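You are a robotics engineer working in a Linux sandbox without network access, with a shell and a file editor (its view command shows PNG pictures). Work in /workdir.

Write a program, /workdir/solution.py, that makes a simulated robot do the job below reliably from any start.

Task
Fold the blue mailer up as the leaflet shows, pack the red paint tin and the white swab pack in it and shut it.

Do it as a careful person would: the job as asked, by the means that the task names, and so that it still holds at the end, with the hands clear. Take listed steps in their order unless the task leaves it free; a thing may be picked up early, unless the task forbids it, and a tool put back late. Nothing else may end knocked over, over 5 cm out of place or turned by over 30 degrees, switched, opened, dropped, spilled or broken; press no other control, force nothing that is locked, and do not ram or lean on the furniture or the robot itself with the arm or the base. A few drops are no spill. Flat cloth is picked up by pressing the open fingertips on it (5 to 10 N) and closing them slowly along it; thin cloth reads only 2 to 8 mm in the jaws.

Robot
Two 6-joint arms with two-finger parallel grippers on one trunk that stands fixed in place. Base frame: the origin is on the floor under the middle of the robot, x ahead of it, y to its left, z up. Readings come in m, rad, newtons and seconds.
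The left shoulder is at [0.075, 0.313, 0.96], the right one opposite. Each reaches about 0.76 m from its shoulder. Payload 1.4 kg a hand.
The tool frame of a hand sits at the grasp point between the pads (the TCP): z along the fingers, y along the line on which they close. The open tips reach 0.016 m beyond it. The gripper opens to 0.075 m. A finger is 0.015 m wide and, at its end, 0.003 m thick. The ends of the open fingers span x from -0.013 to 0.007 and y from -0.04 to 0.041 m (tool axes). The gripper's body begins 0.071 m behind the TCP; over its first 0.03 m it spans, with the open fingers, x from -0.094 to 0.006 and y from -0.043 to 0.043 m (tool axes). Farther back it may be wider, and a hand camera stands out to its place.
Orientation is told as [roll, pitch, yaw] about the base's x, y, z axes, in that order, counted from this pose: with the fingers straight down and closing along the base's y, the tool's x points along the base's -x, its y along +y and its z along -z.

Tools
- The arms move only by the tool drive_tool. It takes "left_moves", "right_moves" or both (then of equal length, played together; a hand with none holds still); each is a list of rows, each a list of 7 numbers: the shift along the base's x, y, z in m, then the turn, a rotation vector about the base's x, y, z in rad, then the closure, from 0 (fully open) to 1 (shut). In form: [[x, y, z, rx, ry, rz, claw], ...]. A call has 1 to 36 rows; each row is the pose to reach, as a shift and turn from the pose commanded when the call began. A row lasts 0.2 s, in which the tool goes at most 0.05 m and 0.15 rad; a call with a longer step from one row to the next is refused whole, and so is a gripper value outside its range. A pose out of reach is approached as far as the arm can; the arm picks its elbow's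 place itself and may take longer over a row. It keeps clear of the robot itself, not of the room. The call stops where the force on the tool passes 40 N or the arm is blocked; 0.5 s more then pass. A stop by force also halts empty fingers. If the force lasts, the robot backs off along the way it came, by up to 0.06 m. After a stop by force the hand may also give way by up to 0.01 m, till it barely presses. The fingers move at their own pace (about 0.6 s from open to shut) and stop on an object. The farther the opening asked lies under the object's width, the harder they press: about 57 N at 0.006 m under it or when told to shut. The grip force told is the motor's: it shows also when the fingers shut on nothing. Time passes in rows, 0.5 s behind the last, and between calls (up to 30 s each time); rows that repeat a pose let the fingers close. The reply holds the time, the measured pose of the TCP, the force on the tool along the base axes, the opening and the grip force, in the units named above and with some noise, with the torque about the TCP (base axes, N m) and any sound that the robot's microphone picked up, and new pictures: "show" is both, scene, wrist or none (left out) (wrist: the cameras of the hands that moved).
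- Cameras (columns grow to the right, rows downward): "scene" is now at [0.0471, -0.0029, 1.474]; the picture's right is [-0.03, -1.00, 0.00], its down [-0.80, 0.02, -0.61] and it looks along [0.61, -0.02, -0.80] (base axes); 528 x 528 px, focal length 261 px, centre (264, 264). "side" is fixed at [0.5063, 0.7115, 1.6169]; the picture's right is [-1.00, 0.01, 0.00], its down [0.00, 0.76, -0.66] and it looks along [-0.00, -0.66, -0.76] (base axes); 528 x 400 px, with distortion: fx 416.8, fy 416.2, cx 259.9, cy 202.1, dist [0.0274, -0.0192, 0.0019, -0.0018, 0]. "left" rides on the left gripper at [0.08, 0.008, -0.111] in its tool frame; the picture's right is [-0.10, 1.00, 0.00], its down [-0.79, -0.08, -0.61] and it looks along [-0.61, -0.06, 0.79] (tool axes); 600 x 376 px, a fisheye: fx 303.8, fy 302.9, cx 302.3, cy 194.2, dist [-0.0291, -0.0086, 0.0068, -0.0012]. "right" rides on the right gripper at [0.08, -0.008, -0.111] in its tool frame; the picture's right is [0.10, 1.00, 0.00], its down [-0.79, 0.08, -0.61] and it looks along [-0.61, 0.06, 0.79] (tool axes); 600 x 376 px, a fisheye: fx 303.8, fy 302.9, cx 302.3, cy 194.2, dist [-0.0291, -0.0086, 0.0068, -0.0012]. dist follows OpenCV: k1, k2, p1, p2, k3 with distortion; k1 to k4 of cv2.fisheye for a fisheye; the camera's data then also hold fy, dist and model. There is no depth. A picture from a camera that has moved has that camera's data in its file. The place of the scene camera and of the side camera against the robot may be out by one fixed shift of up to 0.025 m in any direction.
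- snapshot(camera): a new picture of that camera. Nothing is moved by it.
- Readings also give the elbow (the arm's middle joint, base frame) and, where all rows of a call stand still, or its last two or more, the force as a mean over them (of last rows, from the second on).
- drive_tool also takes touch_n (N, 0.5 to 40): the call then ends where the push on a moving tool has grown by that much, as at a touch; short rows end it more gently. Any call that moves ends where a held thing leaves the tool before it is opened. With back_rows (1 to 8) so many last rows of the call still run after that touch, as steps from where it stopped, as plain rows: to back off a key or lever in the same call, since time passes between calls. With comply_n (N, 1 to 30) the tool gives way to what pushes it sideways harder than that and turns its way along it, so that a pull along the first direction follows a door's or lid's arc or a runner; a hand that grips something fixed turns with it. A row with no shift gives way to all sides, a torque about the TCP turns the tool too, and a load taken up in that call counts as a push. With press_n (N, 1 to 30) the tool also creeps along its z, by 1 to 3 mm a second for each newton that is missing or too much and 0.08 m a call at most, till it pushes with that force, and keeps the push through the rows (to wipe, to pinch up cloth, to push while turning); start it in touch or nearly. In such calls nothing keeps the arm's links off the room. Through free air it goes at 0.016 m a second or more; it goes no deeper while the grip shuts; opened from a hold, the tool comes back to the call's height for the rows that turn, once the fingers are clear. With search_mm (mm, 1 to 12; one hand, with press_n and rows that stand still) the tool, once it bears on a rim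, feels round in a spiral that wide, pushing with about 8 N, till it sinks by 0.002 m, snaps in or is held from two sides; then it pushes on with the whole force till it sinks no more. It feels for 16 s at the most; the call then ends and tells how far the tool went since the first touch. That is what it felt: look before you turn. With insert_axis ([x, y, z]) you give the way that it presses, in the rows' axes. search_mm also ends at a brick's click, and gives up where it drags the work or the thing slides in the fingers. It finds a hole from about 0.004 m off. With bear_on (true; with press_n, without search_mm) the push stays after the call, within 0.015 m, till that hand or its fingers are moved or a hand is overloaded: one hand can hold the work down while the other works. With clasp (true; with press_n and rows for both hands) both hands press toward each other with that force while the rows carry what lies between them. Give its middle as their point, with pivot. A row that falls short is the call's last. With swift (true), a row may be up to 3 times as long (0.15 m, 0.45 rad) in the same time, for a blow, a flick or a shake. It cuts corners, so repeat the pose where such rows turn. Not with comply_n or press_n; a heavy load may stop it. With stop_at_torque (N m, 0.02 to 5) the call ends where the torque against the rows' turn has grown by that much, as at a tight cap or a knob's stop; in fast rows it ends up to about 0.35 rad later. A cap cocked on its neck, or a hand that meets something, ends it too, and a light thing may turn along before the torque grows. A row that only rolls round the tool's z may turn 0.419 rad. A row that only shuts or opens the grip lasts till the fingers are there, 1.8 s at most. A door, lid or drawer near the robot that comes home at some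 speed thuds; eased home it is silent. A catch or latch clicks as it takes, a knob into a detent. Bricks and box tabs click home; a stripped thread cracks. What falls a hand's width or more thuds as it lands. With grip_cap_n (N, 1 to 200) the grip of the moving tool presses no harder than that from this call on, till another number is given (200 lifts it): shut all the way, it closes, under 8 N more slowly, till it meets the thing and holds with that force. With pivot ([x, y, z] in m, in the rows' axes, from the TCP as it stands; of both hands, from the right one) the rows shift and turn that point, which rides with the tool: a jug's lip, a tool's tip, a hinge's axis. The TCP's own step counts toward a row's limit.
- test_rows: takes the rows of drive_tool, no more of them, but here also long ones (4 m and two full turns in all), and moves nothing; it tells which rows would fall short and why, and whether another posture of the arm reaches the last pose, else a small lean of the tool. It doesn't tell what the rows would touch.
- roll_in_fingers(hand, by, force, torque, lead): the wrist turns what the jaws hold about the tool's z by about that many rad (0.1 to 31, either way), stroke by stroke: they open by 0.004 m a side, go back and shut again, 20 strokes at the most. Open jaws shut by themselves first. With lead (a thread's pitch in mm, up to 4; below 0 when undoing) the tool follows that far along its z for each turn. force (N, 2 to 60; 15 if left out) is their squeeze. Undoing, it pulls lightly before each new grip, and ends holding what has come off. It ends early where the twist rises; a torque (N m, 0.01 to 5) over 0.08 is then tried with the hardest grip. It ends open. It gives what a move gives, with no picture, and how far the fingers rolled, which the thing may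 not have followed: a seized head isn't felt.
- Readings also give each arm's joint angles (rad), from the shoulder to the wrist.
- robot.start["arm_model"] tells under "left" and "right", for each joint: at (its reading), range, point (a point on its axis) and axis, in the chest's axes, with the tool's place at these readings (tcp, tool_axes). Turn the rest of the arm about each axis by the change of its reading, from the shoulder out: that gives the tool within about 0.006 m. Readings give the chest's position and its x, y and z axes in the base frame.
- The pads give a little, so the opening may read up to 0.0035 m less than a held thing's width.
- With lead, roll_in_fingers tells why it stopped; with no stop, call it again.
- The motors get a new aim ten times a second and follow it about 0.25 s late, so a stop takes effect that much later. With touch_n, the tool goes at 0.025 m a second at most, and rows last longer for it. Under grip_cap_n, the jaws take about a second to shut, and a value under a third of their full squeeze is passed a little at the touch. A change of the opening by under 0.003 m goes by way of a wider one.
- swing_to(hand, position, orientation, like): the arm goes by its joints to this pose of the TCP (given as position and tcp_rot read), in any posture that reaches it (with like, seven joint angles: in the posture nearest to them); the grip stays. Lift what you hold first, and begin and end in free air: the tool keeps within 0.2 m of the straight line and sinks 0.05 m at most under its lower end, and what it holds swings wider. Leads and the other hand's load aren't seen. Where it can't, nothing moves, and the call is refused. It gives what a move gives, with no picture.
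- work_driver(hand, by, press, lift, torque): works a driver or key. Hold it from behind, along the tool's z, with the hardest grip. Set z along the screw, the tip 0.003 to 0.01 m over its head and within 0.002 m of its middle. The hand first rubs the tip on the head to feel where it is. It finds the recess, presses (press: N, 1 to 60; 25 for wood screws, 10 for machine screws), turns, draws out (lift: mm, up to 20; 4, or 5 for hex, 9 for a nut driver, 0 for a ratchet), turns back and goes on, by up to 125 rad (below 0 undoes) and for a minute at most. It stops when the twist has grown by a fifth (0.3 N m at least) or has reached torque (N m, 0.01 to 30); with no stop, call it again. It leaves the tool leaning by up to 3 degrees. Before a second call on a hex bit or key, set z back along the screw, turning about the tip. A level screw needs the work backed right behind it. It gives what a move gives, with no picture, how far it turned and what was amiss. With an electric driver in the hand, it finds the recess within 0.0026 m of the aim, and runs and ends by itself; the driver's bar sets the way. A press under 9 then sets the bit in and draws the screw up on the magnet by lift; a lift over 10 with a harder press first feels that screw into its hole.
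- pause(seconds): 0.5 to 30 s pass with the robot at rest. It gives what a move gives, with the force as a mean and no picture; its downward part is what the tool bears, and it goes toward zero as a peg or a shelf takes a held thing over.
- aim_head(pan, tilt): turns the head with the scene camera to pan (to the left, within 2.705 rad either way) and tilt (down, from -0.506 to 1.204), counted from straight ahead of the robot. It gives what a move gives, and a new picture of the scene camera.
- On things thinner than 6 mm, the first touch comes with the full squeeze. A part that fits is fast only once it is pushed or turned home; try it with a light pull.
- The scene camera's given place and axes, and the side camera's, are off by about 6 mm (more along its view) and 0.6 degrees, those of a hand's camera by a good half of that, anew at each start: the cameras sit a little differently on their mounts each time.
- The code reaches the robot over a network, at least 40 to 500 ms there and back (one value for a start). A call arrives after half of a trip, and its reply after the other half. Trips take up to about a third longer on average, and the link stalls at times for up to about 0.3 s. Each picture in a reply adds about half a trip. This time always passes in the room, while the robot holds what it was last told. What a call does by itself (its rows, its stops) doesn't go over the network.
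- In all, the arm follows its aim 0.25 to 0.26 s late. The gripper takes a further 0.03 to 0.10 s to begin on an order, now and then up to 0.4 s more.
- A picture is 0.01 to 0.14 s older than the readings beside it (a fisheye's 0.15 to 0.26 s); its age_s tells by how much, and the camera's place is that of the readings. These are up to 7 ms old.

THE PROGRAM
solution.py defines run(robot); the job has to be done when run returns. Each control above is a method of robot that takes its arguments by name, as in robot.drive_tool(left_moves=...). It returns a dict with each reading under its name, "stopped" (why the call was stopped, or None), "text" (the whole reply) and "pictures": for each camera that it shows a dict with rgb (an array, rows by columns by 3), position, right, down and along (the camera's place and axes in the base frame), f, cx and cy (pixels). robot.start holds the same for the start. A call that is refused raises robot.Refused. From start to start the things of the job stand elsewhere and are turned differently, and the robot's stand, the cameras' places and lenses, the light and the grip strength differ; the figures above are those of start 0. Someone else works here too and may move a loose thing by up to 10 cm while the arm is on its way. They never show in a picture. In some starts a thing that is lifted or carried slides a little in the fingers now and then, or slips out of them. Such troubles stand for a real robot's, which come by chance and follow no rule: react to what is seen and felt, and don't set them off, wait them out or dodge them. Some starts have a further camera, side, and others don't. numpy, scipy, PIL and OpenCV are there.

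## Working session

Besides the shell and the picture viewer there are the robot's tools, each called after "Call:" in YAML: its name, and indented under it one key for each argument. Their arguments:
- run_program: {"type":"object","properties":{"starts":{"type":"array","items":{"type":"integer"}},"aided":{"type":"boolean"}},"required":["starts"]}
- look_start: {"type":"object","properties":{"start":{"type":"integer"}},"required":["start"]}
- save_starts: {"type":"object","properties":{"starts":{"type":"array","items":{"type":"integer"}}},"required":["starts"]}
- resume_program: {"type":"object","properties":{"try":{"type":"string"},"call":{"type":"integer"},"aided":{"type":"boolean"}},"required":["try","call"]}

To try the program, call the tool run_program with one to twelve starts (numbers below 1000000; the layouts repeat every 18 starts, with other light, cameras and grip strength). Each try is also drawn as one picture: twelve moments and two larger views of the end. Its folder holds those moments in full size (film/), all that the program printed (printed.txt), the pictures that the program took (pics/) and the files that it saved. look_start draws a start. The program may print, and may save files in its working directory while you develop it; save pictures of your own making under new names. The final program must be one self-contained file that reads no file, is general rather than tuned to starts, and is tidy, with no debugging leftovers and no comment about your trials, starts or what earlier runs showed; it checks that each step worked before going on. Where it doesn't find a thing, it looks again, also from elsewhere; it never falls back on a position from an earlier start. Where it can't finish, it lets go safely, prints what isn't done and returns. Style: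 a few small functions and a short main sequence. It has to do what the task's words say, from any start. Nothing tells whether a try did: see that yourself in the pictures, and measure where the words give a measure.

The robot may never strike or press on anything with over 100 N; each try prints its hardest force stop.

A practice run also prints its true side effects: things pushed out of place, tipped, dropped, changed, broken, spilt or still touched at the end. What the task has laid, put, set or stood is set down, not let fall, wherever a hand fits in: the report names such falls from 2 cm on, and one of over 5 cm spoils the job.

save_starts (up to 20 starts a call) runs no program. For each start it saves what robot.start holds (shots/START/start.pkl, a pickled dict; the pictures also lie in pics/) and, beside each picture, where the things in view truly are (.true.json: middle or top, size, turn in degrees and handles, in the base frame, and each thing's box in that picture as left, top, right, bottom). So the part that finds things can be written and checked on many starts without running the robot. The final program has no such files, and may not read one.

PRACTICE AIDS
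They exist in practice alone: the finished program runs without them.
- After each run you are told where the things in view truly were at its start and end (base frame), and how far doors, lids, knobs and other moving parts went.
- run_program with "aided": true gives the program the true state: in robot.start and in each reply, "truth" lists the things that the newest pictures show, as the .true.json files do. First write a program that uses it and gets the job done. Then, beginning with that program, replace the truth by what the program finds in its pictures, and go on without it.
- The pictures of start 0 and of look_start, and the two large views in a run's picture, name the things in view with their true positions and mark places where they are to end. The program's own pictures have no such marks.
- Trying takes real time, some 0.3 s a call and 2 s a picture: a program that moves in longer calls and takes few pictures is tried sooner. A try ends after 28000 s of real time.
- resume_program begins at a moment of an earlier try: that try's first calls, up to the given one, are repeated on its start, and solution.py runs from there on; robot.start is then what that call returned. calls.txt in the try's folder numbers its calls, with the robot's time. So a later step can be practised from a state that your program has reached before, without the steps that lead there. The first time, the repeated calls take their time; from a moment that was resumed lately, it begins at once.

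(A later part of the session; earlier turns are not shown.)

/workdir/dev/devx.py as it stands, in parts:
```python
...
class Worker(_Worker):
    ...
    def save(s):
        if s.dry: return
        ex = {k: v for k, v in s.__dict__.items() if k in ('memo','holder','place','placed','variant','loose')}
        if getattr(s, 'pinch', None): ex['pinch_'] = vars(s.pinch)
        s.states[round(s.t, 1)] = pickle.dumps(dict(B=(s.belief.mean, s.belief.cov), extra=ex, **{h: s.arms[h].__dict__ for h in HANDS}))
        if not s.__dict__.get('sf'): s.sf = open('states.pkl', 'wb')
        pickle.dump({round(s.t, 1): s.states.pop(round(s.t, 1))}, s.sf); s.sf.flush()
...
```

```bash
cd /workdir; cat dev/main.py; cat dev/devx.py; cat dev/build.py; cat dev/mon.py
```

```text
# ---------------------------------------------------------------- main sequence

PACKING = (('left', 'tin', 3), ('right', 'swab pack', 22))


def withdraw(worker):
    """Let go of the mailer, draw both hands back along their fingers and put them aside."""
    for name in sorted(HANDS, key=lambda name: name == worker.holder):
        way = worker.here(name, TIP)
        way = way.but(place=worker.tip(name), force=np.zeros(3), gap=worker.arms[name].width + 20 * pinches(worker, name))
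        back = way.moved(*(10 * UP - 70 * way.hand[:, 2]))
        for path in ([way], [back, back.moved(SIDE[name] * 60, 0, 20)], sided(name, [ASIDE])):
            try:
                worker.move(speed=15, hold=1, grip_cap_n=200, **{name: path})
            except Mishap:
                continue
    worker.holder = None
    worker.settle()


def attempt(worker, failure, step, *args, tries=4):
    """Make a step again until it has worked."""
    for _ in range(tries):
        try:
            if step(worker, *args):
                return
            worker.p('AGAIN', failure)
        except Mishap as mishap:
            worker.p('MISHAP', mishap)
            withdraw(worker)
            angles = worker.belief.angles()
            review(worker, *HANDS, shift=10, yaw=5, expected={crease: angles[crease] for crease in worker.loose})
    raise Trouble(failure)


def hold_by(worker, name):
    """This hand takes the mailer by its front wall and brings it to the work place."""
    if worker.holder != name:
        take_hold(worker, name)
        review(worker, OTHER[name])
        anchor(worker, name)
        carry(worker)


def lay_out(worker):
    if not find_blank(worker):
        raise Trouble('the mailer is not to be seen')
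    x, y = worker.belief.mean[Belief.POSE[:2]]
    worker.place = np.clip(350, x - 70, x), np.clip(y, -115, 0)
    worker.move(**both([Way((200, 10, 215), tool(20, 10, 0), OPEN)]))
    calibrate(worker)
    for name, item, _ in PACKING:
        attempt(worker, f'the {item} is not laid aside', park, name, item)
        worker.move(**{name: lookout(name, 190, 80)}, hold=1)
    review(worker, *HANDS)


def raise_wing(worker):
    worker.loose = ['right wing']
    slide(worker)
    squeeze_wing(worker)
    slide(worker, 40)
    return worker.belief.angles()['right wing'] > 5


def raise_back_wall(worker):
    angles = worker.belief.angles()
    if angles['back'] < 15 and angles['right wing'] < 15:
        attempt(worker, "the lid's wing is not raised", raise_wing, tries=6)
    worker.loose = ['back', 'right wing']
    if angles['back'] < 15:
        lift_lid(worker)
    overbend_back_wall(worker, angles['back'] >= 15)
    return review(worker, *HANDS, shift=5, expected={'back': 65, 'right wing': 28})['back'] > 48


def raise_front_wall(worker):
    worker.loose = ['back', 'base', 'front']
    if worker.belief.angles()['base'] < 40:
        topple(worker, 'left')
        if review(worker, *HANDS, shift=6, yaw=3, expected={'back': 62, 'base': 62})['base'] < 40:
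            return False
    stand_front_wall(worker, 'left')
    worker.place = max(350, worker.place[0]), worker.place[1]
    carry(worker)
    go(worker, 'right', [ASIDE], hold=1)
    review(worker, 'right', shift=0, yaw=0, expected={'back': 60})
    return True


def fold_ears(worker, name):
    ears = {wall: f'{name} {wall} ear' for wall in ('back', 'front')}
    worker.loose = ['back', 'front', *ears.values()]
    hold_by(worker, OTHER[name])
    due = [wall for wall, ear in ears.items() if worker.belief.angles()[ear] <= 55]
    for wall in due:
        fold_ear(worker, name, wall)
    worker.belief.expect('back', worker.belief.angles()['back'], 5)
    angles = review(worker, name, shift=4, expected={ears[wall]: 88 for wall in due})
    anchor(worker, worker.holder)
    carry(worker)
    return all(angles[ear] > 55 for ear in ears.values())


def roll_side(worker, name, first):
    worker.loose = ['back', 'front', name + ' outer']
    hold_by(worker, OTHER[name])
    if worker.belief.angles()[name + ' wing'] > 15:
        open_wing(worker, name)
    get_under_side(worker, name)
    if first:
        prebend_side(worker, name)
        turn_over_propped(worker, name)
    else:
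        turn_over(worker, name)
    if not lock_side(worker, name) and not worker.dry:
        raise Trouble(f'the {name} side wall is not locked')
    for crease, angle in (('outer', 90), ('top', 80), ('inner', 99), ('front ear', 90), ('back ear', 90)):
        worker.belief.expect(f'{name} {crease}', angle, 0.05 if 'ear' in crease else 2)
    worker.belief.expect('back', 86, 4)
    review(worker, name, yaw=1)
    return True


def pack_items(worker):
    worker.loose = []
    x, y = worker.place
    worker.place = max(380, x), min(0, y + 50)
    if worker.holder:
        carry(worker)
        release_front(worker)
    review(worker, *HANDS, yaw=1)
    worker.move(**both([AWAY]))
    for name, item, height in PACKING:
        pack(worker, name, item, height)
    review(worker, *HANDS, yaw=1)
    return True


def fold_lid_wing(worker, name, stiff):
    worker.loose = ['lid', name + ' wing']
    hold_by(worker, OTHER[name])
    fold_wing(worker, name, stiff)
    return review(worker, name, shift=0, yaw=0, expected={name + ' wing': 88})[name + ' wing'] > 65


def fold_tuck_flap(worker):
    worker.loose = ['lid', 'tuck']
    hold_by(worker, 'right')
    fold_tuck(worker, 'left')
    review(worker, 'left', shift=5)
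    return True


def shut(worker):
    shut_lid(worker, 'right')
    review(worker, *HANDS, shift=5)
    worker.snap('side')
    return True


STEPS = (('the back wall is not raised', raise_back_wall),
         ('the front wall is not raised', raise_front_wall),
         ('the right ears are not folded in', fold_ears, 'right'),
         ('the left ears are not folded in', fold_ears, 'left'),
         ('the left side wall is not locked', roll_side, 'left', True),
         ('the right side wall is not locked', roll_side, 'right', False),
         ('the things are not packed', pack_items),
         ("the lid's right wing is not folded", fold_lid_wing, 'right', False),
         ("the lid's left wing is not folded", fold_lid_wing, 'left', True),
         ('the tuck flap is not folded', fold_tuck_flap),
         ('the lid is not shut', shut))


def run(robot):
    worker = Worker(robot)
    try:
        if not FIRST: lay_out(worker)
        for failure, *step in STEPS[max(0, FIRST - 1):LAST]:
            worker.p('==', step[0].__name__, *step[1:])
            attempt(worker, failure, *step)
    except Trouble as trouble:
        worker.p('TROUBLE', trouble)
        print('Not done:', trouble)
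        withdraw(worker)


# ---------------------------------------------------------------- dev hooks
import pickle, time
cv2.setNumThreads(1); T0 = time.time()
np.set_printoptions(precision=1, suppress=True, linewidth=200)
_Worker = Worker
class Worker(_Worker):
    def __init__(s, robot):
        s.out = open('out.txt', 'w'); s.states = {}; s.pics = []; s.t = robot.start['time']; s.dry = 'DRY' in globals(); s.tr = {}; s.misses = {}; s.clicks = 0; s.cams = ['scene', 'left', 'right'] + ['side'] * ('side' in robot.start['pictures'])
        if 'STATE' in globals():
            s.robot = robot; d = pickle.loads(STATE[min(STATE, key=lambda k: abs(k - s.t))]); s.arms = {}; s.belief = Belief(); n = len(d['B'][0]); s.belief.mean[:n], s.belief.cov[:n, :n] = d['B']
            for h in HANDS: s.arms[h] = Arm.__new__(Arm); s.arms[h].__dict__.update(d[h])
            s.place, s.placed, s.reply = (380, 0), True, robot.start; s.__dict__.update(d.get('extra', {}))
            if hasattr(s, 'pinch_'): s.pinch = Way(**s.pinch_)
        else: _Worker.__init__(s, robot)
        s.truth(robot.start)
        if not hasattr(s, 'holder'): s.holder = None
        if s.dry:
          for t in DRY_TRUTH: s.tr.setdefault(t['name'], t)
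          SPOTS.update({k: (np.array(s.tr[n]['centre']) * 1000, s.tr[n]['yaw']) for k, n in (('tin', 'red paint tin'), ('swab pack', 'white swab pack'))})
    def p(s, *a): print(*a, file=s.out, flush=True)
    def truth(s, r):
        t = r.get('truth') or []
        s.seen = {x['name']: x for x in (t['things'] if isinstance(t, dict) else t)}; s.tr.update(s.seen)
    def save(s):
        if s.dry: return
        ex = {k: v for k, v in s.__dict__.items() if k in ('memo','holder','place','placed','variant','loose')}
        if getattr(s, 'pinch', None): ex['pinch_'] = vars(s.pinch)
        s.states[round(s.t, 1)] = pickle.dumps(dict(B=(s.belief.mean, s.belief.cov), extra=ex, **{h: s.arms[h].__dict__ for h in HANDS}))
        if not s.__dict__.get('sf'): s.sf = open('states.pkl', 'wb')
        pickle.dump({round(s.t, 1): s.states.pop(round(s.t, 1))}, s.sf); s.sf.flush()
    def note_miss(s, name, miss):
        if miss > 1: s.misses[name] = max(s.misses.get(name, 0), miss)
    def send(s, rows, options):
        try: done = _Worker.send(s, rows, options); err = None
        except Trouble as e: err = e
        r = s.reply; s.t = r['time']; fr = s.frame()[1]
        f = lambda v: ','.join('%.0f' % x for x in v).replace('-0', '0'); line = f't={s.t:.1f}/{time.time() - T0:.0f}'
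        for h in rows[0]:
            w = s.here(h); a = s.arms[h]; held = h == getattr(s, 'holder', None) and len(rows[0]) > 1
            line += f" {h[0].upper()}" + ('' if held else f" {f(s.tip(h, w.at))}") + f" e {f(s.tip(h, w.at) - w.place)}" + ('' if held else f" F {f(-np.array(r[h + '_contact_force']) @ fr)} w{a.width:.1f}") + (' MISS %.0f' % s.misses.pop(h) if h in s.misses else '')
        s.p(line)
        extra = [l[:230] for l in r['text'].split('\n') if l and not l.startswith(('left_', 'right_', 'time', 'chest', 'head', 'stops so far', 'left joints', 'right joints', 'stopped in'))]
        if extra or r['stopped']: s.p('   >>', (r['stopped'] or '')[:200], extra)
        s.save()
        if err: raise err
        if time.time() > globals().get('GUARD', 1e12): raise Trouble('wall clock')
        return done
    def picture(s, name):
        if s.dry: return None
        r = s.robot.snapshot(camera=name); s.truth(r); s.last_pic = p = Picture(name, r['pictures'][name], s.arms.get(name))
        s.pics.append(p); s.allseen.update(s.seen); return p
    allseen = {}; oldT = {}
    def note_fit(s, support, agreement): s.fits.append('%s%.2f' % (str(support).replace(' ', ''), agreement))
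    def angles_true(s):
        d = {n[12:].replace(' wall', '').replace(' lid wing', ' wing').replace(' flap', ''): t['now'] for n, t in s.allseen.items() if 'now' in t}
        if 'blue mailer' in s.allseen: d['base'] = s.allseen['blue mailer'].get('tilt', 0)
        return d
    def look(s, *cams, **kw):
        if s.dry: s.pictures = []; return True
        s.allseen = {}; s.pics = []; s.fits = []; before = (s.belief.mean.copy(), s.belief.cov.copy())
        sup = _Worker.look(s, *cams, **kw); m = s.allseen.get('blue mailer', {}); T = s.angles_true(); A = s.belief.angles()
        s.p('LOOK %.0f' % s.t, ''.join(c[0] for c in cams), *s.fits, s.belief.mean[Belief.POSE[[0, 1, 3]]].round(), 'T', *[round(x * 1000) for x in m.get('centre', [])[:2]], m.get('yaw'), ' '.join(f"{''.join(x[0] for x in k.split()) if ' ' in k else k}={A[k]:.0f}/{T[k]:.0f}" for k in CREASES if k in T and (abs(A[k] - T[k]) > 4 or abs(T[k] - s.oldT.get(k, 0)) > 2))); s.oldT.update(T)
        s.n = getattr(s, 'n', 0) + 1
        pickle.dump(dict(before=before, after=s.belief.mean, T=T, m=m, kw=kw, pics=[(p.name, p.data, dict(p.arm.__dict__) if p.arm else None) for p in s.pics]), open(f'look{s.t:06.1f}_{s.n}.pkl', 'wb'))
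        s.save(); return sup
    def snap(s, *cams):
        if s.dry: return
        s.allseen = {}
        for c in [c if c in s.cams else 'scene' for c in cams]: s.truth(s.robot.snapshot(camera=c)); s.allseen.update(s.seen)
        m = s.allseen.get('blue mailer', {})
        T = s.angles_true(); old = s.oldT; new = {k: v for k, v in sorted(T.items()) if abs(v - old.get(k, 0)) > 2}; old.update(new)
        s.p('SNAP %.0f' % s.t, *[round(x * 1000) for x in m.get('centre', [])[:2]], m.get('yaw'), ' '.join(f"{''.join(x[0] for x in k.split()) if ' ' in k else k}={v:.0f}" for k, v in new.items()))
_find_blank = find_blank
def find_blank(w):
    if w.dry:
        m = w.tr['blue mailer']; w.belief.mean[Belief.POSE] = m['centre'][0] * 1000, m['centre'][1] * 1000, 740, m['yaw']; return True
    ok = _find_blank(w); m = w.tr.get('blue mailer', {}); w.p('FIND', ok, w.belief.mean[Belief.POSE], m.get('centre'), m.get('yaw')); return ok

if 'DRY' in globals(): Belief.fit_mount = lambda *a: None
HINT = {}
def hint(way, **angles):
    HINT[tuple(np.round(np.abs(way.place), 3))] = {k.replace('_', ' '): v for k, v in angles.items()}; return way

if 'DRY' in globals():
    SPOTS = {}
    def find_item(worker, picture, item, height=0):
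        o, f = worker.frame(); p, yaw = SPOTS[item]; q = (p - o) @ f
        return q[0], q[1], yaw - np.degrees(np.arctan2(f[1, 0], f[0, 0]))

FIRST, LAST = int(globals().get('FIRST', 0)), int(globals().get('LAST', 99))
# python3 dev/build.py EXP [RUN TIME]... [GUARD=minutes] [FIRST=n] [LAST=n] -> solution.py = core + devx + steps + EXP
import sys,pickle,glob,os,time
rd=lambda n: open(f'/workdir/dev/{n}.py').read()
opt=dict(a.split('=') for a in sys.argv[1:] if '=' in a); args=[a for a in sys.argv[1:] if '=' not in a]
src=rd('core')+rd('devx'); states={}
for run,t in zip(args[1::2],args[2::2]):
    d=sorted(glob.glob(f'/workdir/runs/{run}*'))[0]; st={}; f=open(d+'/states.pkl','rb')
    try:
        while 1: st.update(pickle.load(f))
    except EOFError: pass
    t=float(t); k=min(st,key=lambda x:abs(x-t)); states[k]=st[k]
    print(os.path.basename(d),k,[l.strip() for l in open(d+'/calls.txt') if abs(float(l.split()[1])-k)<0.11])
if states: src+=f'\nSTATE={states!r}\n'
for k,v in opt.items(): src+=f"\n{k} = {time.time()+60*float(v) if k=='GUARD' else v}\n"
open('/workdir/solution.py','w').write(src+rd('steps')+'\n'+'\n'.join(rd(n) for n in args[0].split('+')))
#!/usr/bin/env python3
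# usage: mon.py RUN cols scale names...   (names: prefix of pics, or 'all', or cam name, or a:b index slice with cam)
import sys,glob,os
from PIL import Image, ImageDraw
run=sys.argv[1]
run=sorted(glob.glob('/workdir/runs/*'))[-1] if run=='last' else glob.glob(f'/workdir/runs/{run}*')[0]
cols=int(sys.argv[2]); sc=float(sys.argv[3]); fs=[]
allf=[f for f in sorted(glob.glob(run+'/pics/*.png')) if not os.path.basename(f).startswith('000')]
for a in sys.argv[4:]:
    if a=='list': print(' '.join(os.path.basename(f)[:-4] for f in allf)); sys.exit()
    if '@' in a:
        cam,sl=a.split('@'); L=[f for f in allf if cam in os.path.basename(f)]; fs+=eval(f'L[{sl}]') if ':' in sl else [L[int(i)] for i in sl.split(',')]
    else: fs+=[f for f in allf if a=='all' or a in os.path.basename(f)]
ims=[]
for f in fs:
    im=Image.open(f).convert('RGB'); n=os.path.basename(f)[:-4]
    if 'left' in n or 'right' in n: im=im.rotate(180).crop((60,0,540,376))
    elif 'scene' in n: im=im.crop((124,130,404,350)).resize((480,376),Image.LANCZOS)
    else: im=im.crop((120,90,440,340)).resize((480,376),Image.LANCZOS)
    im=im.resize((int(480*sc),int(376*sc)),Image.LANCZOS); ImageDraw.Draw(im).text((3,3),n,fill=(255,0,0)); ims.append(im)
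w,h=ims[0].size; W=Image.new('RGB',(w*min(cols,len(ims)),h*((len(ims)+cols-1)//cols)))
for i,im in enumerate(ims): W.paste(im,(w*(i%cols),h*(i//cols)))
W.save('/workdir/pics/a.png')
```

```bash
cd /workdir; for s in 3 18 32; do echo "=== $s"; grep -v '^t=' runs/081_start$s/out.txt | sed -n '/== pack_items/,$p' | cut -c1-150; done
```

```text
=== 3
== pack_items
LOOK 434 lrs [100,61,321]0.96 [374.  -1. -90.] T 378 0 -90.0 lt=80/88 li=99/92 rt=80/89 ri=99/90
ITEM tin [-350.  108.   90.] [-351.  105.   90.] [22, 0, 0]
   >>  ['the left forearm leant on something, up to 7 N']
SNAP 465 378 0 -91.0 lid=-1
ITEM swab pack [313. 114.  90.] [314. 112.  90.] [22, 0, 0]
   >>  ['the right forearm leant on something, up to 4 N']
SNAP 493 378 0 -91.0 
LOOK 497 lrs [125,156,311]0.94 [374.  -1. -90.] T 378 0 -91.0 lt=80/88 li=99/92 rt=80/89 ri=99/90
== fold_lid_wing right False
LOOK 506 rs [144,260]0.95 [375.  -1. -91.] T 378 0 -90.0 lt=80/88 li=99/92 ri=99/90
SNAP 515 381 1 -89.0 lid=5 rw=37
SNAP 517 381 1 -89.0 rw=63
SNAP 519 381 1 -89.0 lid=-0 rw=111
SNAP 522 383 2 -87.0 lid=2 rw=167
LOOK 526 rs [152,231]0.94 [379.   2. -88.] T 383 2 -87.0 lt=80/87 li=99/92 rw=91/92 rt=80/89
== fold_lid_wing left True
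LOOK 537 ls [90,263]0.94 [379.   1. -88.] T 383 2 -88.0 lt=80/87 rt=80/89 ri=99/90
SNAP 547 381 0 -90.0 lw=29
SNAP 549 381 0 -90.0 lw=61
SNAP 551 382 -1 -90.0 lw=116
SNAP 554 383 -2 -91.0 lw=168 lid=-2
LOOK 558 ls [93,240]0.93 [377.  -3. -91.] T 383 -2 -91.0 front=89/84 back=89/91 lid=3/0 lw=91/92 lt=80/87 rt=80/88 ri=99/91
== fold_tuck_flap
SNAP 570 388 -5 -93.0 back=84 lid=-17 tuck=103
SNAP 583 382 -2 -91.0 lid=52 tuck=18
LOOK 591 ls [78,324]0.90 [78,327]0.90 [380.  -4. -91.] T 384 -3 -91.0 lid=20/24 tuck=54/50 lt=80/86 li=99/93 rt=80/88 ri=99/91
== shut
SNAP 607 381 -3 -91.0 back=86 lid=42 tuck=99
SNAP 609 381 -3 -91.0 lid=46
SNAP 611 381 -3 -91.0 lid=60 tuck=95
SNAP 614 381 -3 -91.0 lid=72
   >> stopped in row 6 (right hand): the held thing left the tool; the commanded pose is now the measured one []
SNAP 618 384 -3 -92.0 lid=80
SNAP 622 380 -2 -92.0 tuck=92
SNAP 625 377 -1 -92.0 lid=96 tuck=83
LOOK 636 lrs [109,146,309]0.94 [372.  -4. -92.] T 377 -1 -92.0 front=89/84 lid=89/96 lt=80/86 li=99/93 rt=80/88 ri=99/92
SNAP 636 None 
=== 18
== pack_items
LOOK 381 lrs [75,43,315]0.97 [374.   1. -90.] T 375 -1 -91.0 lt=80/89 li=99/90 rt=80/90 ri=99/89 base=0/0
ITEM tin [-346.  112.   90.] [-345.  122.   90.] [22, 0, 0]
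   >>  ['the left forearm leant on something, up to 5 N']
SNAP 408 377 -2 -91.0 back=84 lid=-1
ITEM swab pack [317. 116.  90.] [316. 114.  90.] [22, 0, 0]
SNAP 435 377 -2 -91.0 
LOOK 439 lrs [131,66,248]0.95 [377.  -0. -89.] T 377 -2 -91.0 lt=80/89 li=99/90 rt=80/90 ri=99/89
== fold_lid_wing right False
LOOK 447 rs [80,158]0.96 [377.   1. -92.] T 377 -1 -90.0 lt=80/89 li=99/90 ri=99/89
SNAP 455 380 0 -87.0 rw=41
SNAP 456 380 0 -87.0 lid=6 rw=65
SNAP 459 381 0 -87.0 front=87 lid=1 rw=110
SNAP 462 382 1 -86.0 lid=4 rw=167
LOOK 466 rs [125,205]0.95 [380.   3. -88.] T 382 0 -87.0 lid=-3/1 lt=80/89 li=99/91 rw=90/90 rt=80/90
== fold_lid_wing left True
LOOK 476 ls [61,260]0.95 [381.   0. -87.] T 382 -1 -87.0 lt=80/89 li=99/91 rt=80/90 ri=99/90
SNAP 485 380 -3 -90.0 lw=33
SNAP 487 380 -3 -90.0 lw=62
SNAP 489 380 -3 -91.0 lw=115
SNAP 491 382 -4 -92.0 lw=167 lid=-2
LOOK 495 ls [113,217]0.94 [380.  -2. -91.] T 382 -4 -92.0 back=88/90 lw=88/88 lt=80/88 rt=80/89 ri=99/90
== fold_tuck_flap
SNAP 506 391 -10 -94.0 back=84 lid=-18 tuck=103
SNAP 518 386 -6 -91.0 lid=58 tuck=13
LOOK 526 ls [69,310]0.91 [73,313]0.91 [390.  -6. -91.] T 393 -8 -92.0 lid=22/28 tuck=54/45 lt=80/87 li=99/92 rt=80/89 ri=99/91
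== shut
SNAP 541 390 -8 -91.0 lid=52 tuck=93
SNAP 543 390 -8 -91.0 lid=64
   >> stopped in row 4 (right hand): the held thing left the tool; the commanded pose is now the measured one []
SNAP 546 394 -8 -92.0 lid=73 tuck=79
SNAP 548 406 -4 -95.0 lid=78 tuck=71
SNAP 552 396 -3 -92.0 lid=85 tuck=49
SNAP 555 392 -3 -93.0 lid=92 tuck=15
LOOK 566 lrs [53,101,291]0.95 [388.  -2. -92.] T 392 -3 -93.0 lid=81/56 tuck=89/36 lt=80/87 li=99/92 rt=80/89 ri=99/91
SNAP 566 392 -3 -93.0 
=== 32
== pack_items
LOOK 400 lrs [91,51,325]0.95 [391.  -5. -91.] T 396 -2 -91.0 lt=80/88 li=99/91 rt=80/90 ri=99/90
ITEM tin [-271.  120.   90.] [-273.  126.   90.] [22, 0, 0]
   >>  ['the left forearm leant on something, up to 5 N']
SNAP 428 399 -3 -91.0 lid=-2
ITEM swab pack [362.  130.   87.7] [358. 129.  90.] [22, 0, 0]
SNAP 455 399 -3 -91.0 
LOOK 458 lrs [133,72,317]0.91 [115,60,318]0.90 [396.  -6. -91.] T 399 -3 -91.0 lt=80/88 li=99/91 rt=80/90 ri=99/90
== fold_lid_wing right False
LOOK 468 rs [84,236]0.92 [84,241]0.92 [400.  -7. -93.] T 403 -4 -91.0 lt=80/88 li=99/91 ri=99/90
SNAP 477 401 4 -88.0 lid=6 rw=44
SNAP 479 401 3 -88.0 rw=68
SNAP 481 401 3 -88.0 lid=1 rw=112
SNAP 484 402 4 -88.0 rw=167
LOOK 488 rs [141,258]0.94 [398.   0. -89.] T 402 4 -88.0 lt=80/88 li=99/91 rw=93/91 rt=80/90
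== fold_lid_wing left True
LOOK 498 ls [88,266]0.94 [399.  -2. -89.] T 403 2 -88.0 lt=80/88 li=99/91 rt=80/90 ri=99/90
SNAP 507 401 2 -90.0 front=85 lw=30
SNAP 509 401 2 -90.0 lw=62
SNAP 511 401 2 -91.0 lw=116 lid=-2
SNAP 513 402 2 -91.0 lw=169
LOOK 517 ls [98,255]0.92 [100,249]0.91 [396.  -3. -91.] T 402 2 -91.0 front=89/84 back=87/90 lw=90/89 lt=80/87 rt=80/88 ri=99/91
== fold_tuck_flap
SNAP 529 409 -4 -94.0 back=84 lid=-19 tuck=103
SNAP 542 405 0 -91.0 lid=55 tuck=18
LOOK 550 ls [82,324]0.90 [80,324]0.89 [402.  -5. -91.] T 407 -1 -91.0 front=89/84 lid=22/27 tuck=57/50 lt=80/87 li=99/92 rt=80/88 ri=99/91
== shut
SNAP 565 403 -1 -91.0 lid=47 tuck=93
SNAP 567 403 -1 -91.0 lid=52
SNAP 569 403 -1 -91.0 lid=65 tuck=89
   >> stopped in row 5 (right hand): the held thing left the tool; the commanded pose is now the measured one []
SNAP 572 406 -1 -91.0 lid=72 tuck=82
SNAP 574 414 3 -94.0 lid=77 tuck=74
SNAP 578 408 4 -92.0 lid=85 tuck=50
SNAP 581 406 4 -93.0 lid=92 tuck=18
LOOK 591 lrs [86,104,302]0.92 [399.  -0. -92.] T 405 4 -92.0 front=89/84 lid=80/56 tuck=93/38 lt=80/87 li=99/92 rt=80/88 ri=99/91
SNAP 591 405 4 -92.0 
```

```bash
cd /workdir; for s in 23 17 29 2; do echo "=== $s"; grep -v '^t=' runs/081_start$s/out.txt | sed -n '/== pack_items/,/== fold_tuck/p' | cut -c1-190; done
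```

```text
=== 23
== pack_items
LOOK 434 lrs [83,51,325]0.95 [373. -69. -91.] T 370 -68 -91.0 lt=80/89 li=99/91 rt=80/90 ri=99/90
ITEM tin [-269.   95.   90.] [-271.   97.   90.] [22, 0, 0]
SNAP 467 372 -68 -90.0 lid=-1
ITEM swab pack [415.  98.  90.] [475. 144.  90.] [22, 0, 0]
ITEM swab pack [475. 144.  90.] [496. 153.  90.] [22, 0, 0]
   >>  ['the right forearm leant on something, up to 7 N']
   >>  ['the right forearm leant on something, up to 7 N']
SNAP 500 377 -70 -87.0 
LOOK 504 lrs [101,115,301]0.94 [380. -72. -87.] T 377 -70 -87.0 lt=80/89 li=99/91 rt=80/90 ri=99/90
== fold_lid_wing right False
LOOK 513 rs [116,211]0.94 [382. -72. -87.] T 378 -70 -87.0 lt=80/89 li=99/91 ri=99/90
SNAP 523 372 -68 -90.0 lid=6 rw=36
SNAP 526 372 -68 -90.0 rw=63
SNAP 528 372 -68 -90.0 lid=2 rw=117
SNAP 531 373 -67 -90.0 rw=170
LOOK 536 rs [124,224]0.94 [375. -69. -90.] T 373 -68 -90.0 lid=-4/0 lt=80/89 li=99/91 rw=93/93 rt=80/90
== fold_lid_wing left True
LOOK 549 ls [94,271]0.94 [376. -70. -90.] T 373 -68 -90.0 lt=80/89 rt=80/90 ri=99/90
SNAP 559 373 -66 -90.0 lw=28
SNAP 562 373 -66 -90.0 lw=62
SNAP 564 374 -67 -91.0 front=85 lw=115 lid=-2
SNAP 567 375 -67 -91.0 lw=168
LOOK 572 ls [98,247]0.94 [376. -71. -91.] T 375 -68 -91.0 front=89/85 back=88/90 lw=93/93 lt=80/88 rt=80/89 ri=99/90
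== fold_tuck_flap
=== 17
== pack_items
LOOK 557 lrs [78,71,298]0.92 [376.  -7. -91.] T 381 -8 -91.0 lid=0/-1 lt=80/88 li=99/91 rw=11/89 rt=80/90 ri=99/90
ITEM tin [-272.   79.   90.] [-273.   89.   90.] [22, 0, 0]
SNAP 589 382 -9 -91.0 
ITEM swab pack [360.  98.  90.] [359.5 101.2  91.5] [22, 0, 0]
SNAP 623 384 88 -73.0 
LOOK 628 lrs [16,9,24]0.65 [109,131,274]0.90 [379.  90. -73.] T 384 88 -73.0 lt=80/88 li=99/91 rw=13/89 rt=80/90
== fold_lid_wing right False
LOOK 639 rs [107,219]0.87 [108,218]0.87 [380.  90. -73.] T 386 88 -73.0 lt=80/88 li=99/91 rt=80/90 ri=99/89
SNAP 652 386 2 -89.0 
SNAP 654 386 1 -89.0 
SNAP 657 389 3 -87.0 lid=2 rw=94
SNAP 660 395 9 -83.0 rw=100
LOOK 665 rs [135,231]0.92 [117,234]0.90 [384.   9. -88.] T 390 3 -88.0 front=88/85 lt=80/88 li=99/91 rw=90/89 rt=80/90
== fold_lid_wing left True
LOOK 680 ls [94,233]0.94 [387.   9. -87.] T 392 3 -89.0 lt=80/88 rt=80/90 ri=99/90
SNAP 691 381 -7 -91.0 lw=26
SNAP 693 381 -7 -91.0 lw=63
SNAP 696 382 -7 -91.0 lw=115 lid=-2
SNAP 699 383 -8 -92.0 lw=168
LOOK 705 ls [107,221]0.92 [377.  -1. -91.] T 383 -8 -92.0 back=88/90 lw=94/93 lt=80/87 rt=80/89 ri=99/90
== fold_tuck_flap
=== 29
== pack_items
LOOK 359 lrs [95,64,325]0.95 [374.   1. -90.] T 372 4 -91.0 lt=80/89 li=99/90 rt=80/90 ri=99/90 base=0/0
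ITEM tin [-288.   42.   90.] [-289.   46.   90.] [22, 0, 0]
SNAP 384 389 -154 -84.0 
ITEM swab pack [340.  52.  90.] [340.  52.  90.] [22, 0, 0]
SNAP 408 366 -64 -92.0 lid=-2
LOOK 412 lrs [115,42,304]0.91 [128,128,299]0.91 [367. -66. -91.] T 366 -64 -92.0 lt=80/88 rt=80/89 ri=99/90
== fold_lid_wing right False
LOOK 421 rs [147,220]0.96 [365. -66. -92.] T 364 -64 -92.0 lt=80/88 li=99/92 rt=80/89
SNAP 430 374 -3 -90.0 lid=4 rw=38
SNAP 431 374 -3 -90.0 rw=63
SNAP 433 374 -3 -90.0 lid=1 rw=115
SNAP 435 376 -3 -89.0 lid=3 rw=168
LOOK 439 rs [163,244]0.97 [376.  -6. -90.] T 376 -3 -89.0 front=89/86 lt=80/88 li=99/92 rw=88/88 rt=80/89
== fold_lid_wing left True
LOOK 449 ls [88,266]0.94 [377.  -8. -90.] T 377 -4 -90.0 lt=80/88 rt=80/89 ri=99/90
SNAP 458 377 2 -90.0 lw=30
SNAP 459 377 2 -90.0 lw=61
SNAP 461 378 1 -90.0 lw=113 lid=-2
SNAP 464 380 0 -91.0 lw=170
LOOK 467 ls [89,232]0.93 [378.  -4. -91.] T 379 0 -91.0 front=89/84 back=87/91 lid=3/-1 lw=91/90 lt=80/87 rt=80/88 ri=99/91
== fold_tuck_flap
=== 2
== pack_items
MISHAP the mailer has slipped out of the fingers
   >> stopped in row 12 (left hand): the force on the tool passed its limit at 40 N (the readings are from after the stop); the commanded pose is now the measured one []
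LOOK 477 lrs [95,49,274]0.94 [387. -14. -93.] T 376 -13 -92.0 lt=80/87 li=99/92 rw=20/61 rt=80/89 ri=99/90 base=0/0
LOOK 477 lrs [97,50,276]0.94 [387. -14. -93.] T 376 -13 -92.0 lt=80/87 li=99/92 rw=22/61 rt=80/89 ri=99/90
ITEM tin [-376.5   55.4   93.2] [-378.2   70.6   92.9] [22, 0, 0]
SNAP 506 376 -13 -92.0 front=88 lid=-6
ITEM swab pack [295.9  97.1  92.6] [296.9  99.3  93. ] [22, 0, 0]
SNAP 533 379 103 -78.0 
LOOK 536 lrs [11,12,27]0.63 [103,132,274]0.93 [390. 102. -78.] T 379 103 -78.0 lid=-0/-5 lt=80/87 li=99/92 rw=23/62 rt=80/89
== fold_lid_wing right False
   >>  ['heard: thud']
MISHAP the front wall is not in the fingers
LOOK 563 lrs [0,0,0]0.00 [0,0,0]0.00 [445. 107. -87.] T 303 168 -32.0 base=0/90
DISAGREE
MISHAP the front wall is not in the fingers
LOOK 588 lrs [0,0,0]0.00 [0,0,0]0.00 [511. 112. -69.] T 303 168 -32.0 base=0/90
DISAGREE
MISHAP the front wall is not in the fingers
LOOK 614 lrs [0,0,0]0.00 [0,0,0]0.00 [577. 132. -47.] T 303 168 -32.0 base=0/90
DISAGREE
MISHAP the front wall is not in the fingers
LOOK 639 lrs [0,0,37]0.05 [0,0,87]0.10 [769. 240. -26.] T 303 168 -32.0 base=0/90
DISAGREE
TROUBLE the lid's right wing is not folded
```

```bash
cd /workdir; sed -n '/== pack_items/,/== fold_lid/p' runs/081_start29/out.txt | cut -c1-150; python3 dev/mon.py 081_start29 3 1.0 list | tr ' ' '\n' | tail -60 | tr '\n' ' '; ls runs/081_start29/ runs/081_start29/film | grep -v look | tr '\n' ' '
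```

```text
== pack_items
t=353.6/1188 L -63,-66,42 e 0,-4,-1 F 2,3,-14 w2.4
t=354.9/1193 L -62,-63,43 e 1,-1,-1 F -1,-1,2 w2.4
t=355.9/1195 L -63,-63,43 e 0,-1,-1 F 0,-2,0 w30.5
t=359.1/1199 L -205,0,110 e 0,0,0 F -1,0,-2 w0.0
LOOK 359 lrs [95,64,325]0.95 [374.   1. -90.] T 372 4 -91.0 lt=80/89 li=99/90 rt=80/90 ri=99/90 base=0/0
t=362.5/1214 L -271,18,124 e -1,-2,-1 F -2,3,1 w74.9 R 272,19,123 e 2,-1,-2 F 1,2,0 w74.9
t=364.3/1218 L -251,69,120 e -1,0,1 F 3,5,1 w74.9
t=365.9/1220 L -288,28,71 e 0,-1,-3 F -1,-5,1 w74.9
ITEM tin [-288.   42.   90.] [-289.   46.   90.] [22, 0, 0]
t=367.9/1225 L -288,46,4 e 1,0,-2 F -1,-1,-2 w74.9
t=370.6/1230 L -287,45,3 e 2,-1,-3 F 0,0,-3 w51.8
t=371.6/1232 L -288,42,18 e 1,-4,-5 F 0,0,2 w52.6
t=378.0/1246 L -1,-1,86 e -1,-3,-2 F 2,2,1 w51.4
t=380.9/1254 L 3,3,46 e 3,1,39 F 4,3,-21 w51.6
t=382.0/1257 L -3,-3,4 e -3,-5,-3 F 0,0,-1 w62.4
t=384.0/1262 L -1,1,104 e -1,-1,-6 F 1,0,2 w62.4
SNAP 384 389 -154 -84.0 
t=387.2/1273 L -271,19,122 e -1,-1,-3 F 0,3,1 w74.9
t=388.9/1279 R 252,68,117 e 2,-2,-3 F -2,5,0 w74.9
t=390.5/1282 R 337,40,72 e -3,1,-1 F 0,-3,0 w74.9
ITEM swab pack [340.  52.  90.] [340.  52.  90.] [22, 0, 0]
t=392.3/1288 R 337,49,6 e -3,-3,0 F 0,1,-2 w74.9
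t=395.3/1295 R 337,49,4 e -3,-3,-2 F -1,0,-1 w48.7
t=396.2/1298 R 337,50,22 e -3,-2,-2 F 0,0,2 w48.7
t=402.7/1316 R 0,1,86 e 0,-1,-1 F -3,4,0 w48.7
t=405.1/1324 R -23,6,61 e -23,4,36 F -1,1,-13 w48.7
t=406.4/1328 R -2,-4,22 e -2,-6,-4 F 1,-1,-1 w59.8
t=408.3/1332 R 1,-1,107 e 1,-3,-3 F -2,4,2 w59.8
SNAP 408 366 -64 -92.0 lid=-2
t=411.5/1341 R 270,18,124 e 0,-2,-1 F 1,3,0 w74.9
LOOK 412 lrs [115,42,304]0.91 [128,128,299]0.91 [367. -66. -91.] T 366 -64 -92.0 lt=80/88 rt=80/89 ri=99/90
== fold_lid_wing right False
191_scene 196_scene 198_scene 200_right 201_scene 206_left 207_right 208_scene 210_scene 213_left 222_left 223_scene 225_scene 228_right 237_right 238_scene 240_left 241_right 242_scene 245_right 246_scene 250_right 252_right 254_right 256_right 257_scene 259_right 260_scene 265_left 266_scene 270_left 272_left 274_left 276_left 277_scene 279_left 280_scene 284_left 285_scene 291_side 294_left 295_scene 299_side 300_right 302_side 303_right 305_side 306_right 308_side 309_right 311_side 312_right 315_side 316_right 318_side 319_right 323_left 324_right 325_scene 326_side runs/081_start29/: calls.txt film film.png out.txt pics printed.txt solution.py states.pkl  runs/081_start29/film: 00_0s.png 01_57s.png 02_124s.png 03_175s.png 04_243s.png 05_289s.png 06_343s.png 07_384s.png 08_435s.png 09_464s.png 10_497s.png 11_540s.png 
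```

```bash
cd /workdir; python3 - <<'E'
from PIL import Image
R='runs/081_start29/'
ims=[Image.open(R+'pics/208_scene.png').crop((64,130,464,380)).resize((600,376)),Image.open(R+'pics/213_left.png').rotate(180),Image.open(R+'pics/222_left.png').rotate(180),Image.open(R+'film/07_384s.png').convert('RGB').resize((600,376))]
W=Image.new('RGB',(1200,752))
for i,m in enumerate(ims): W.paste(m,(600*(i%2),376*(i//2)))
W.save('pics/a.png')
E
sed -n '/^21[3-9]\|^22[0-2]/p' runs/081_start29/calls.txt | cut -c1-200
```

```text
213 411.6 s snapshot
214 411.7 s snapshot
215 419.4 s drive_tool
216 420.8 s drive_tool
217 420.8 s snapshot
218 420.9 s snapshot
219 424.5 s drive_tool
220 427.9 s drive_tool
221 429.7 s drive_tool
222 429.8 s snapshot
```

View /workdir/pics/a.png

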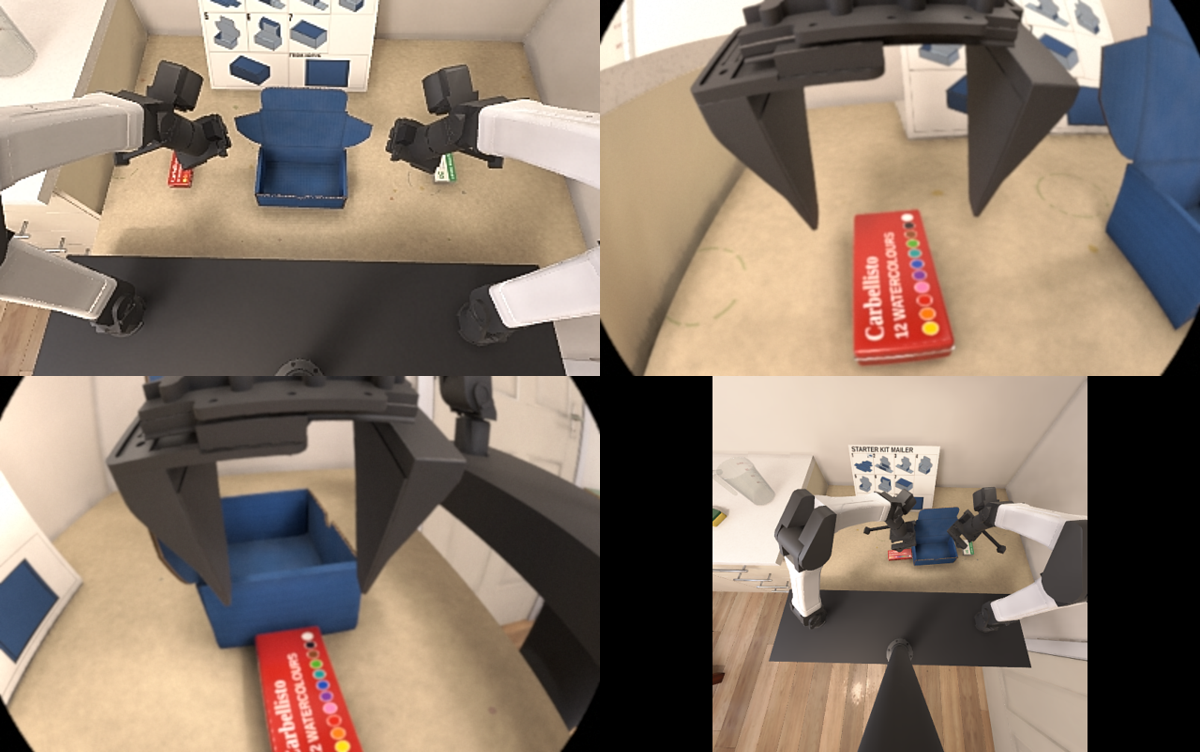

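```bash
cd /workdir; for s in 17 2 6 12 28; do echo "=== $s"; grep -v '^t=' runs/081_start$s/out.txt | sed -n '/== roll_side right/,/== pack_items/p' | cut -c1-170 | head -50; done
```

```text
=== 17
== roll_side right False
LOOK 481 rs [130,258]0.93 [373. -60. -95.] T 377 -63 -95.0 front=88/86 lt=80/89 li=99/90 rfe=71/92
SNAP 507 365 -48 -88.0 ri=3 ro=83 rt=3 rw=72
TOP 19 4
TOP 40 4
TOP 66 4
TOP 89 4
TOP 93 4
SNAP 516 369 -46 -86.0 ri=9 ro=86 rt=88 rw=131
SNAP 523 371 -45 -85.0 rfe=89 ri=69 ro=89 rt=91
   >>  ['heard: click, click']
SNAP 534 373 -45 -85.0 front=90 ri=98 rt=82 rw=122
SNAP 537 374 -45 -85.0 ri=90 rt=90 rw=127
LOOK 544 rs [116,196]0.89 [117,198]0.89 [369. -42. -85.] T 374 -45 -85.0 front=88/87 lt=80/88 li=99/91 rw=10/89 rt=80/90 ri=99/90
== pack_items
=== 2
== roll_side right False
LOOK 389 rs [145,233]0.96 [379.  -2. -94.] T 368 -1 -93.0 lt=80/88 li=99/92 rfe=82/87
SNAP 412 352 10 -86.0 base=3 rfe=89 ri=5 ro=84 rt=5 rw=9
TOP 26 4
TOP 52 4
TOP 81 4
TOP 102 4
SNAP 418 354 10 -85.0 ri=30 rt=81
   >> stopped in row 5 (right hand): the held thing left the tool; the commanded pose is now the measured one []
SNAP 426 366 16 -81.0 base=0 ri=91 ro=89 rt=79 rw=68
   >> stopped in row 7 (right hand): the held thing left the tool; the commanded pose is now the measured one []
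SNAP 436 374 18 -80.0 front=90 ri=109 rt=71 rw=75
SNAP 438 374 18 -80.0 
   >>  ['heard: click, click']
SNAP 451 375 18 -81.0 ri=94 rt=86
SNAP 453 375 18 -81.0 ri=90 rt=89 rw=72
LOOK 460 rs [87,59]0.92 [422.  11. -65.] T 408 -32 -73.0 lt=80/87 li=99/92 rw=18/78 rt=80/89 ri=99/90 base=0/18
== pack_items
=== 6
== roll_side right False
LOOK 489 rs [101,249]0.96 [368.  -9. -94.] T 373 -8 -93.0 lt=80/89 li=99/90 rfe=79/90
SNAP 513 370 14 -85.0 ri=4 ro=82 rt=4 rw=18
TOP 27 4
TOP 55 4
TOP 80 4
TOP 98 4
SNAP 520 370 14 -86.0 ri=17 ro=84 rt=86
SNAP 527 389 23 -83.0 ri=84 ro=89 rt=83 rw=68
SNAP 530 405 25 -82.0 
SNAP 535 406 25 -82.0 ri=82
SNAP 539 407 25 -82.0 
SNAP 543 408 26 -82.0 
TROUBLE the right side wall is not locked
=== 12
== roll_side right False
LOOK 412 rs [130,259]0.95 [385. -48. -95.] T 389 -48 -96.0 lt=80/89 li=99/90 rfe=80/70 base=0/0
SNAP 438 384 -28 -87.0 ro=7 rt=34 rw=8
TOP 33 4
TOP 64 4
TOP 110 4
SNAP 444 385 -29 -87.0 
SNAP 452 385 -29 -87.0 rfe=76
SNAP 464 385 -30 -87.0 front=90 rbe=88
SNAP 467 385 -30 -87.0 rbe=83 rfe=62 ro=3
SNAP 482 385 -30 -87.0 back=86 rbe=87 rfe=57
SNAP 485 385 -30 -87.0 rbe=84 rfe=36
SNAP 500 385 -30 -87.0 back=89 rbe=89 rfe=53
SNAP 503 385 -30 -87.0 rfe=28 ro=0
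SNAP 519 385 -30 -87.0 back=91 rfe=51 ro=3
SNAP 522 385 -30 -87.0 rbe=86 rfe=31 ro=0
TROUBLE the right side wall is not locked
=== 28
== roll_side right False
LOOK 381 rs [153,259]0.95 [375. -10. -95.] T 366 -14 -96.0 lt=80/90 li=99/90 rfe=75/92
SNAP 406 350 4 -88.0 front=84 ri=5 ro=83 rt=6 rw=6
TOP 28 4
TOP 53 4
TOP 78 4
TOP 98 4
SNAP 414 351 4 -88.0 ri=18 rt=85
SNAP 422 353 5 -86.0 rfe=89 ri=69 ro=89 rt=91
   >>  ['heard: click, click']
SNAP 433 355 6 -86.0 front=89 ri=90
   >> stopped in row 1 (right hand): the force on the tool passed its limit at 41 N (the readings are from after the stop); the commanded pose is now the measured one []
MISHAP a hand was stopped
LOOK 451 lrs [94,92,320]0.92 [93,92,319]0.92 [361.   6. -86.] T 354 3 -87.0 lt=80/89 li=99/90 rfe=80/90 rw=12/6 rt=0/89 ri=0/90
LOOK 463 rs [107,226]0.92 [361.   7. -87.] T 354 4 -86.0 lt=80/89 li=99/90 rfe=80/90 rw=11/6 rt=0/89 ri=0/90
SNAP 482 342 5 -89.0 base=5
TOP 32 4
TOP 60 4
TOP 103 4
SNAP 488 342 6 -89.0 
SNAP 496 341 7 -89.0 base=1 front=84
SNAP 507 341 8 -89.0 front=87
SNAP 510 341 8 -89.0 
SNAP 524 341 8 -89.0 
SNAP 527 342 8 -89.0 
SNAP 541 342 8 -89.0 
SNAP 544 342 8 -89.0 
   >> stopped in row 12 (right hand): the force on the tool passed its limit at 44 N (the readings are from after the stop); the commanded pose is now the measured one []
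MISHAP a hand was stopped
   >>  ["right hand out of reach, approached as far as the arm can: row 6 (row 6: the arm would meet the robot's body; short by 0.003 m and 0.0 rad)"]
LOOK 574 lrs [0,2,44]0.71 [16,0,35]0.63 [317. -16. -93.] T 277 -120 -27.0 front=52/91 lid=0/-1 lt=80/88 li=99/91 rfe=80/90 ro=60/90 rt=0/84 ri=0/97 base=0/34
DISAGREE
   >> stopped in row 12 (left hand): the arm was blocked (arm near the robot's body); the commanded pose is now the measured one []
MISHAP a hand was stopped
LOOK 599 lrs [0,6,2]0.54 [7,2,80]0.72 [ 260. -162. -110.] T 276 -142 -25.0 front=53/91 back=100/84 lid=0/10 lt=80/88 rfe=80/90 ro=133/90 rt=-0/83 ri=0/96 base=0/0
DISAGREE
   >> stopped in row 11 (left hand): the arm was blocked (hand on something outside); the commanded pose is now the measured one ["left hand out of reach, approached as f
MISHAP a hand was stopped
LOOK 624 lrs [12,0,45]0.83 [18,0,32]0.89 [ 230. -170. -137.] T 276 -147 -22.0 front=59/91 back=111/84 lid=0/14 lw=0/1 lt=80/88 li=99/91 rt=-0/83
TROUBLE the right side wall is not locked
   >>  ["right hand out of reach, approached as far as the arm can: row 1 (row 1: the arm would meet the robot's body; short by 0.006 m and 0.0 rad)"]
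   >>  ["right hand out of reach, approached as far as the arm can: row 1 (row 1: the arm would meet the robot's body; short by 0.019 m and 0.052 rad)"]
```

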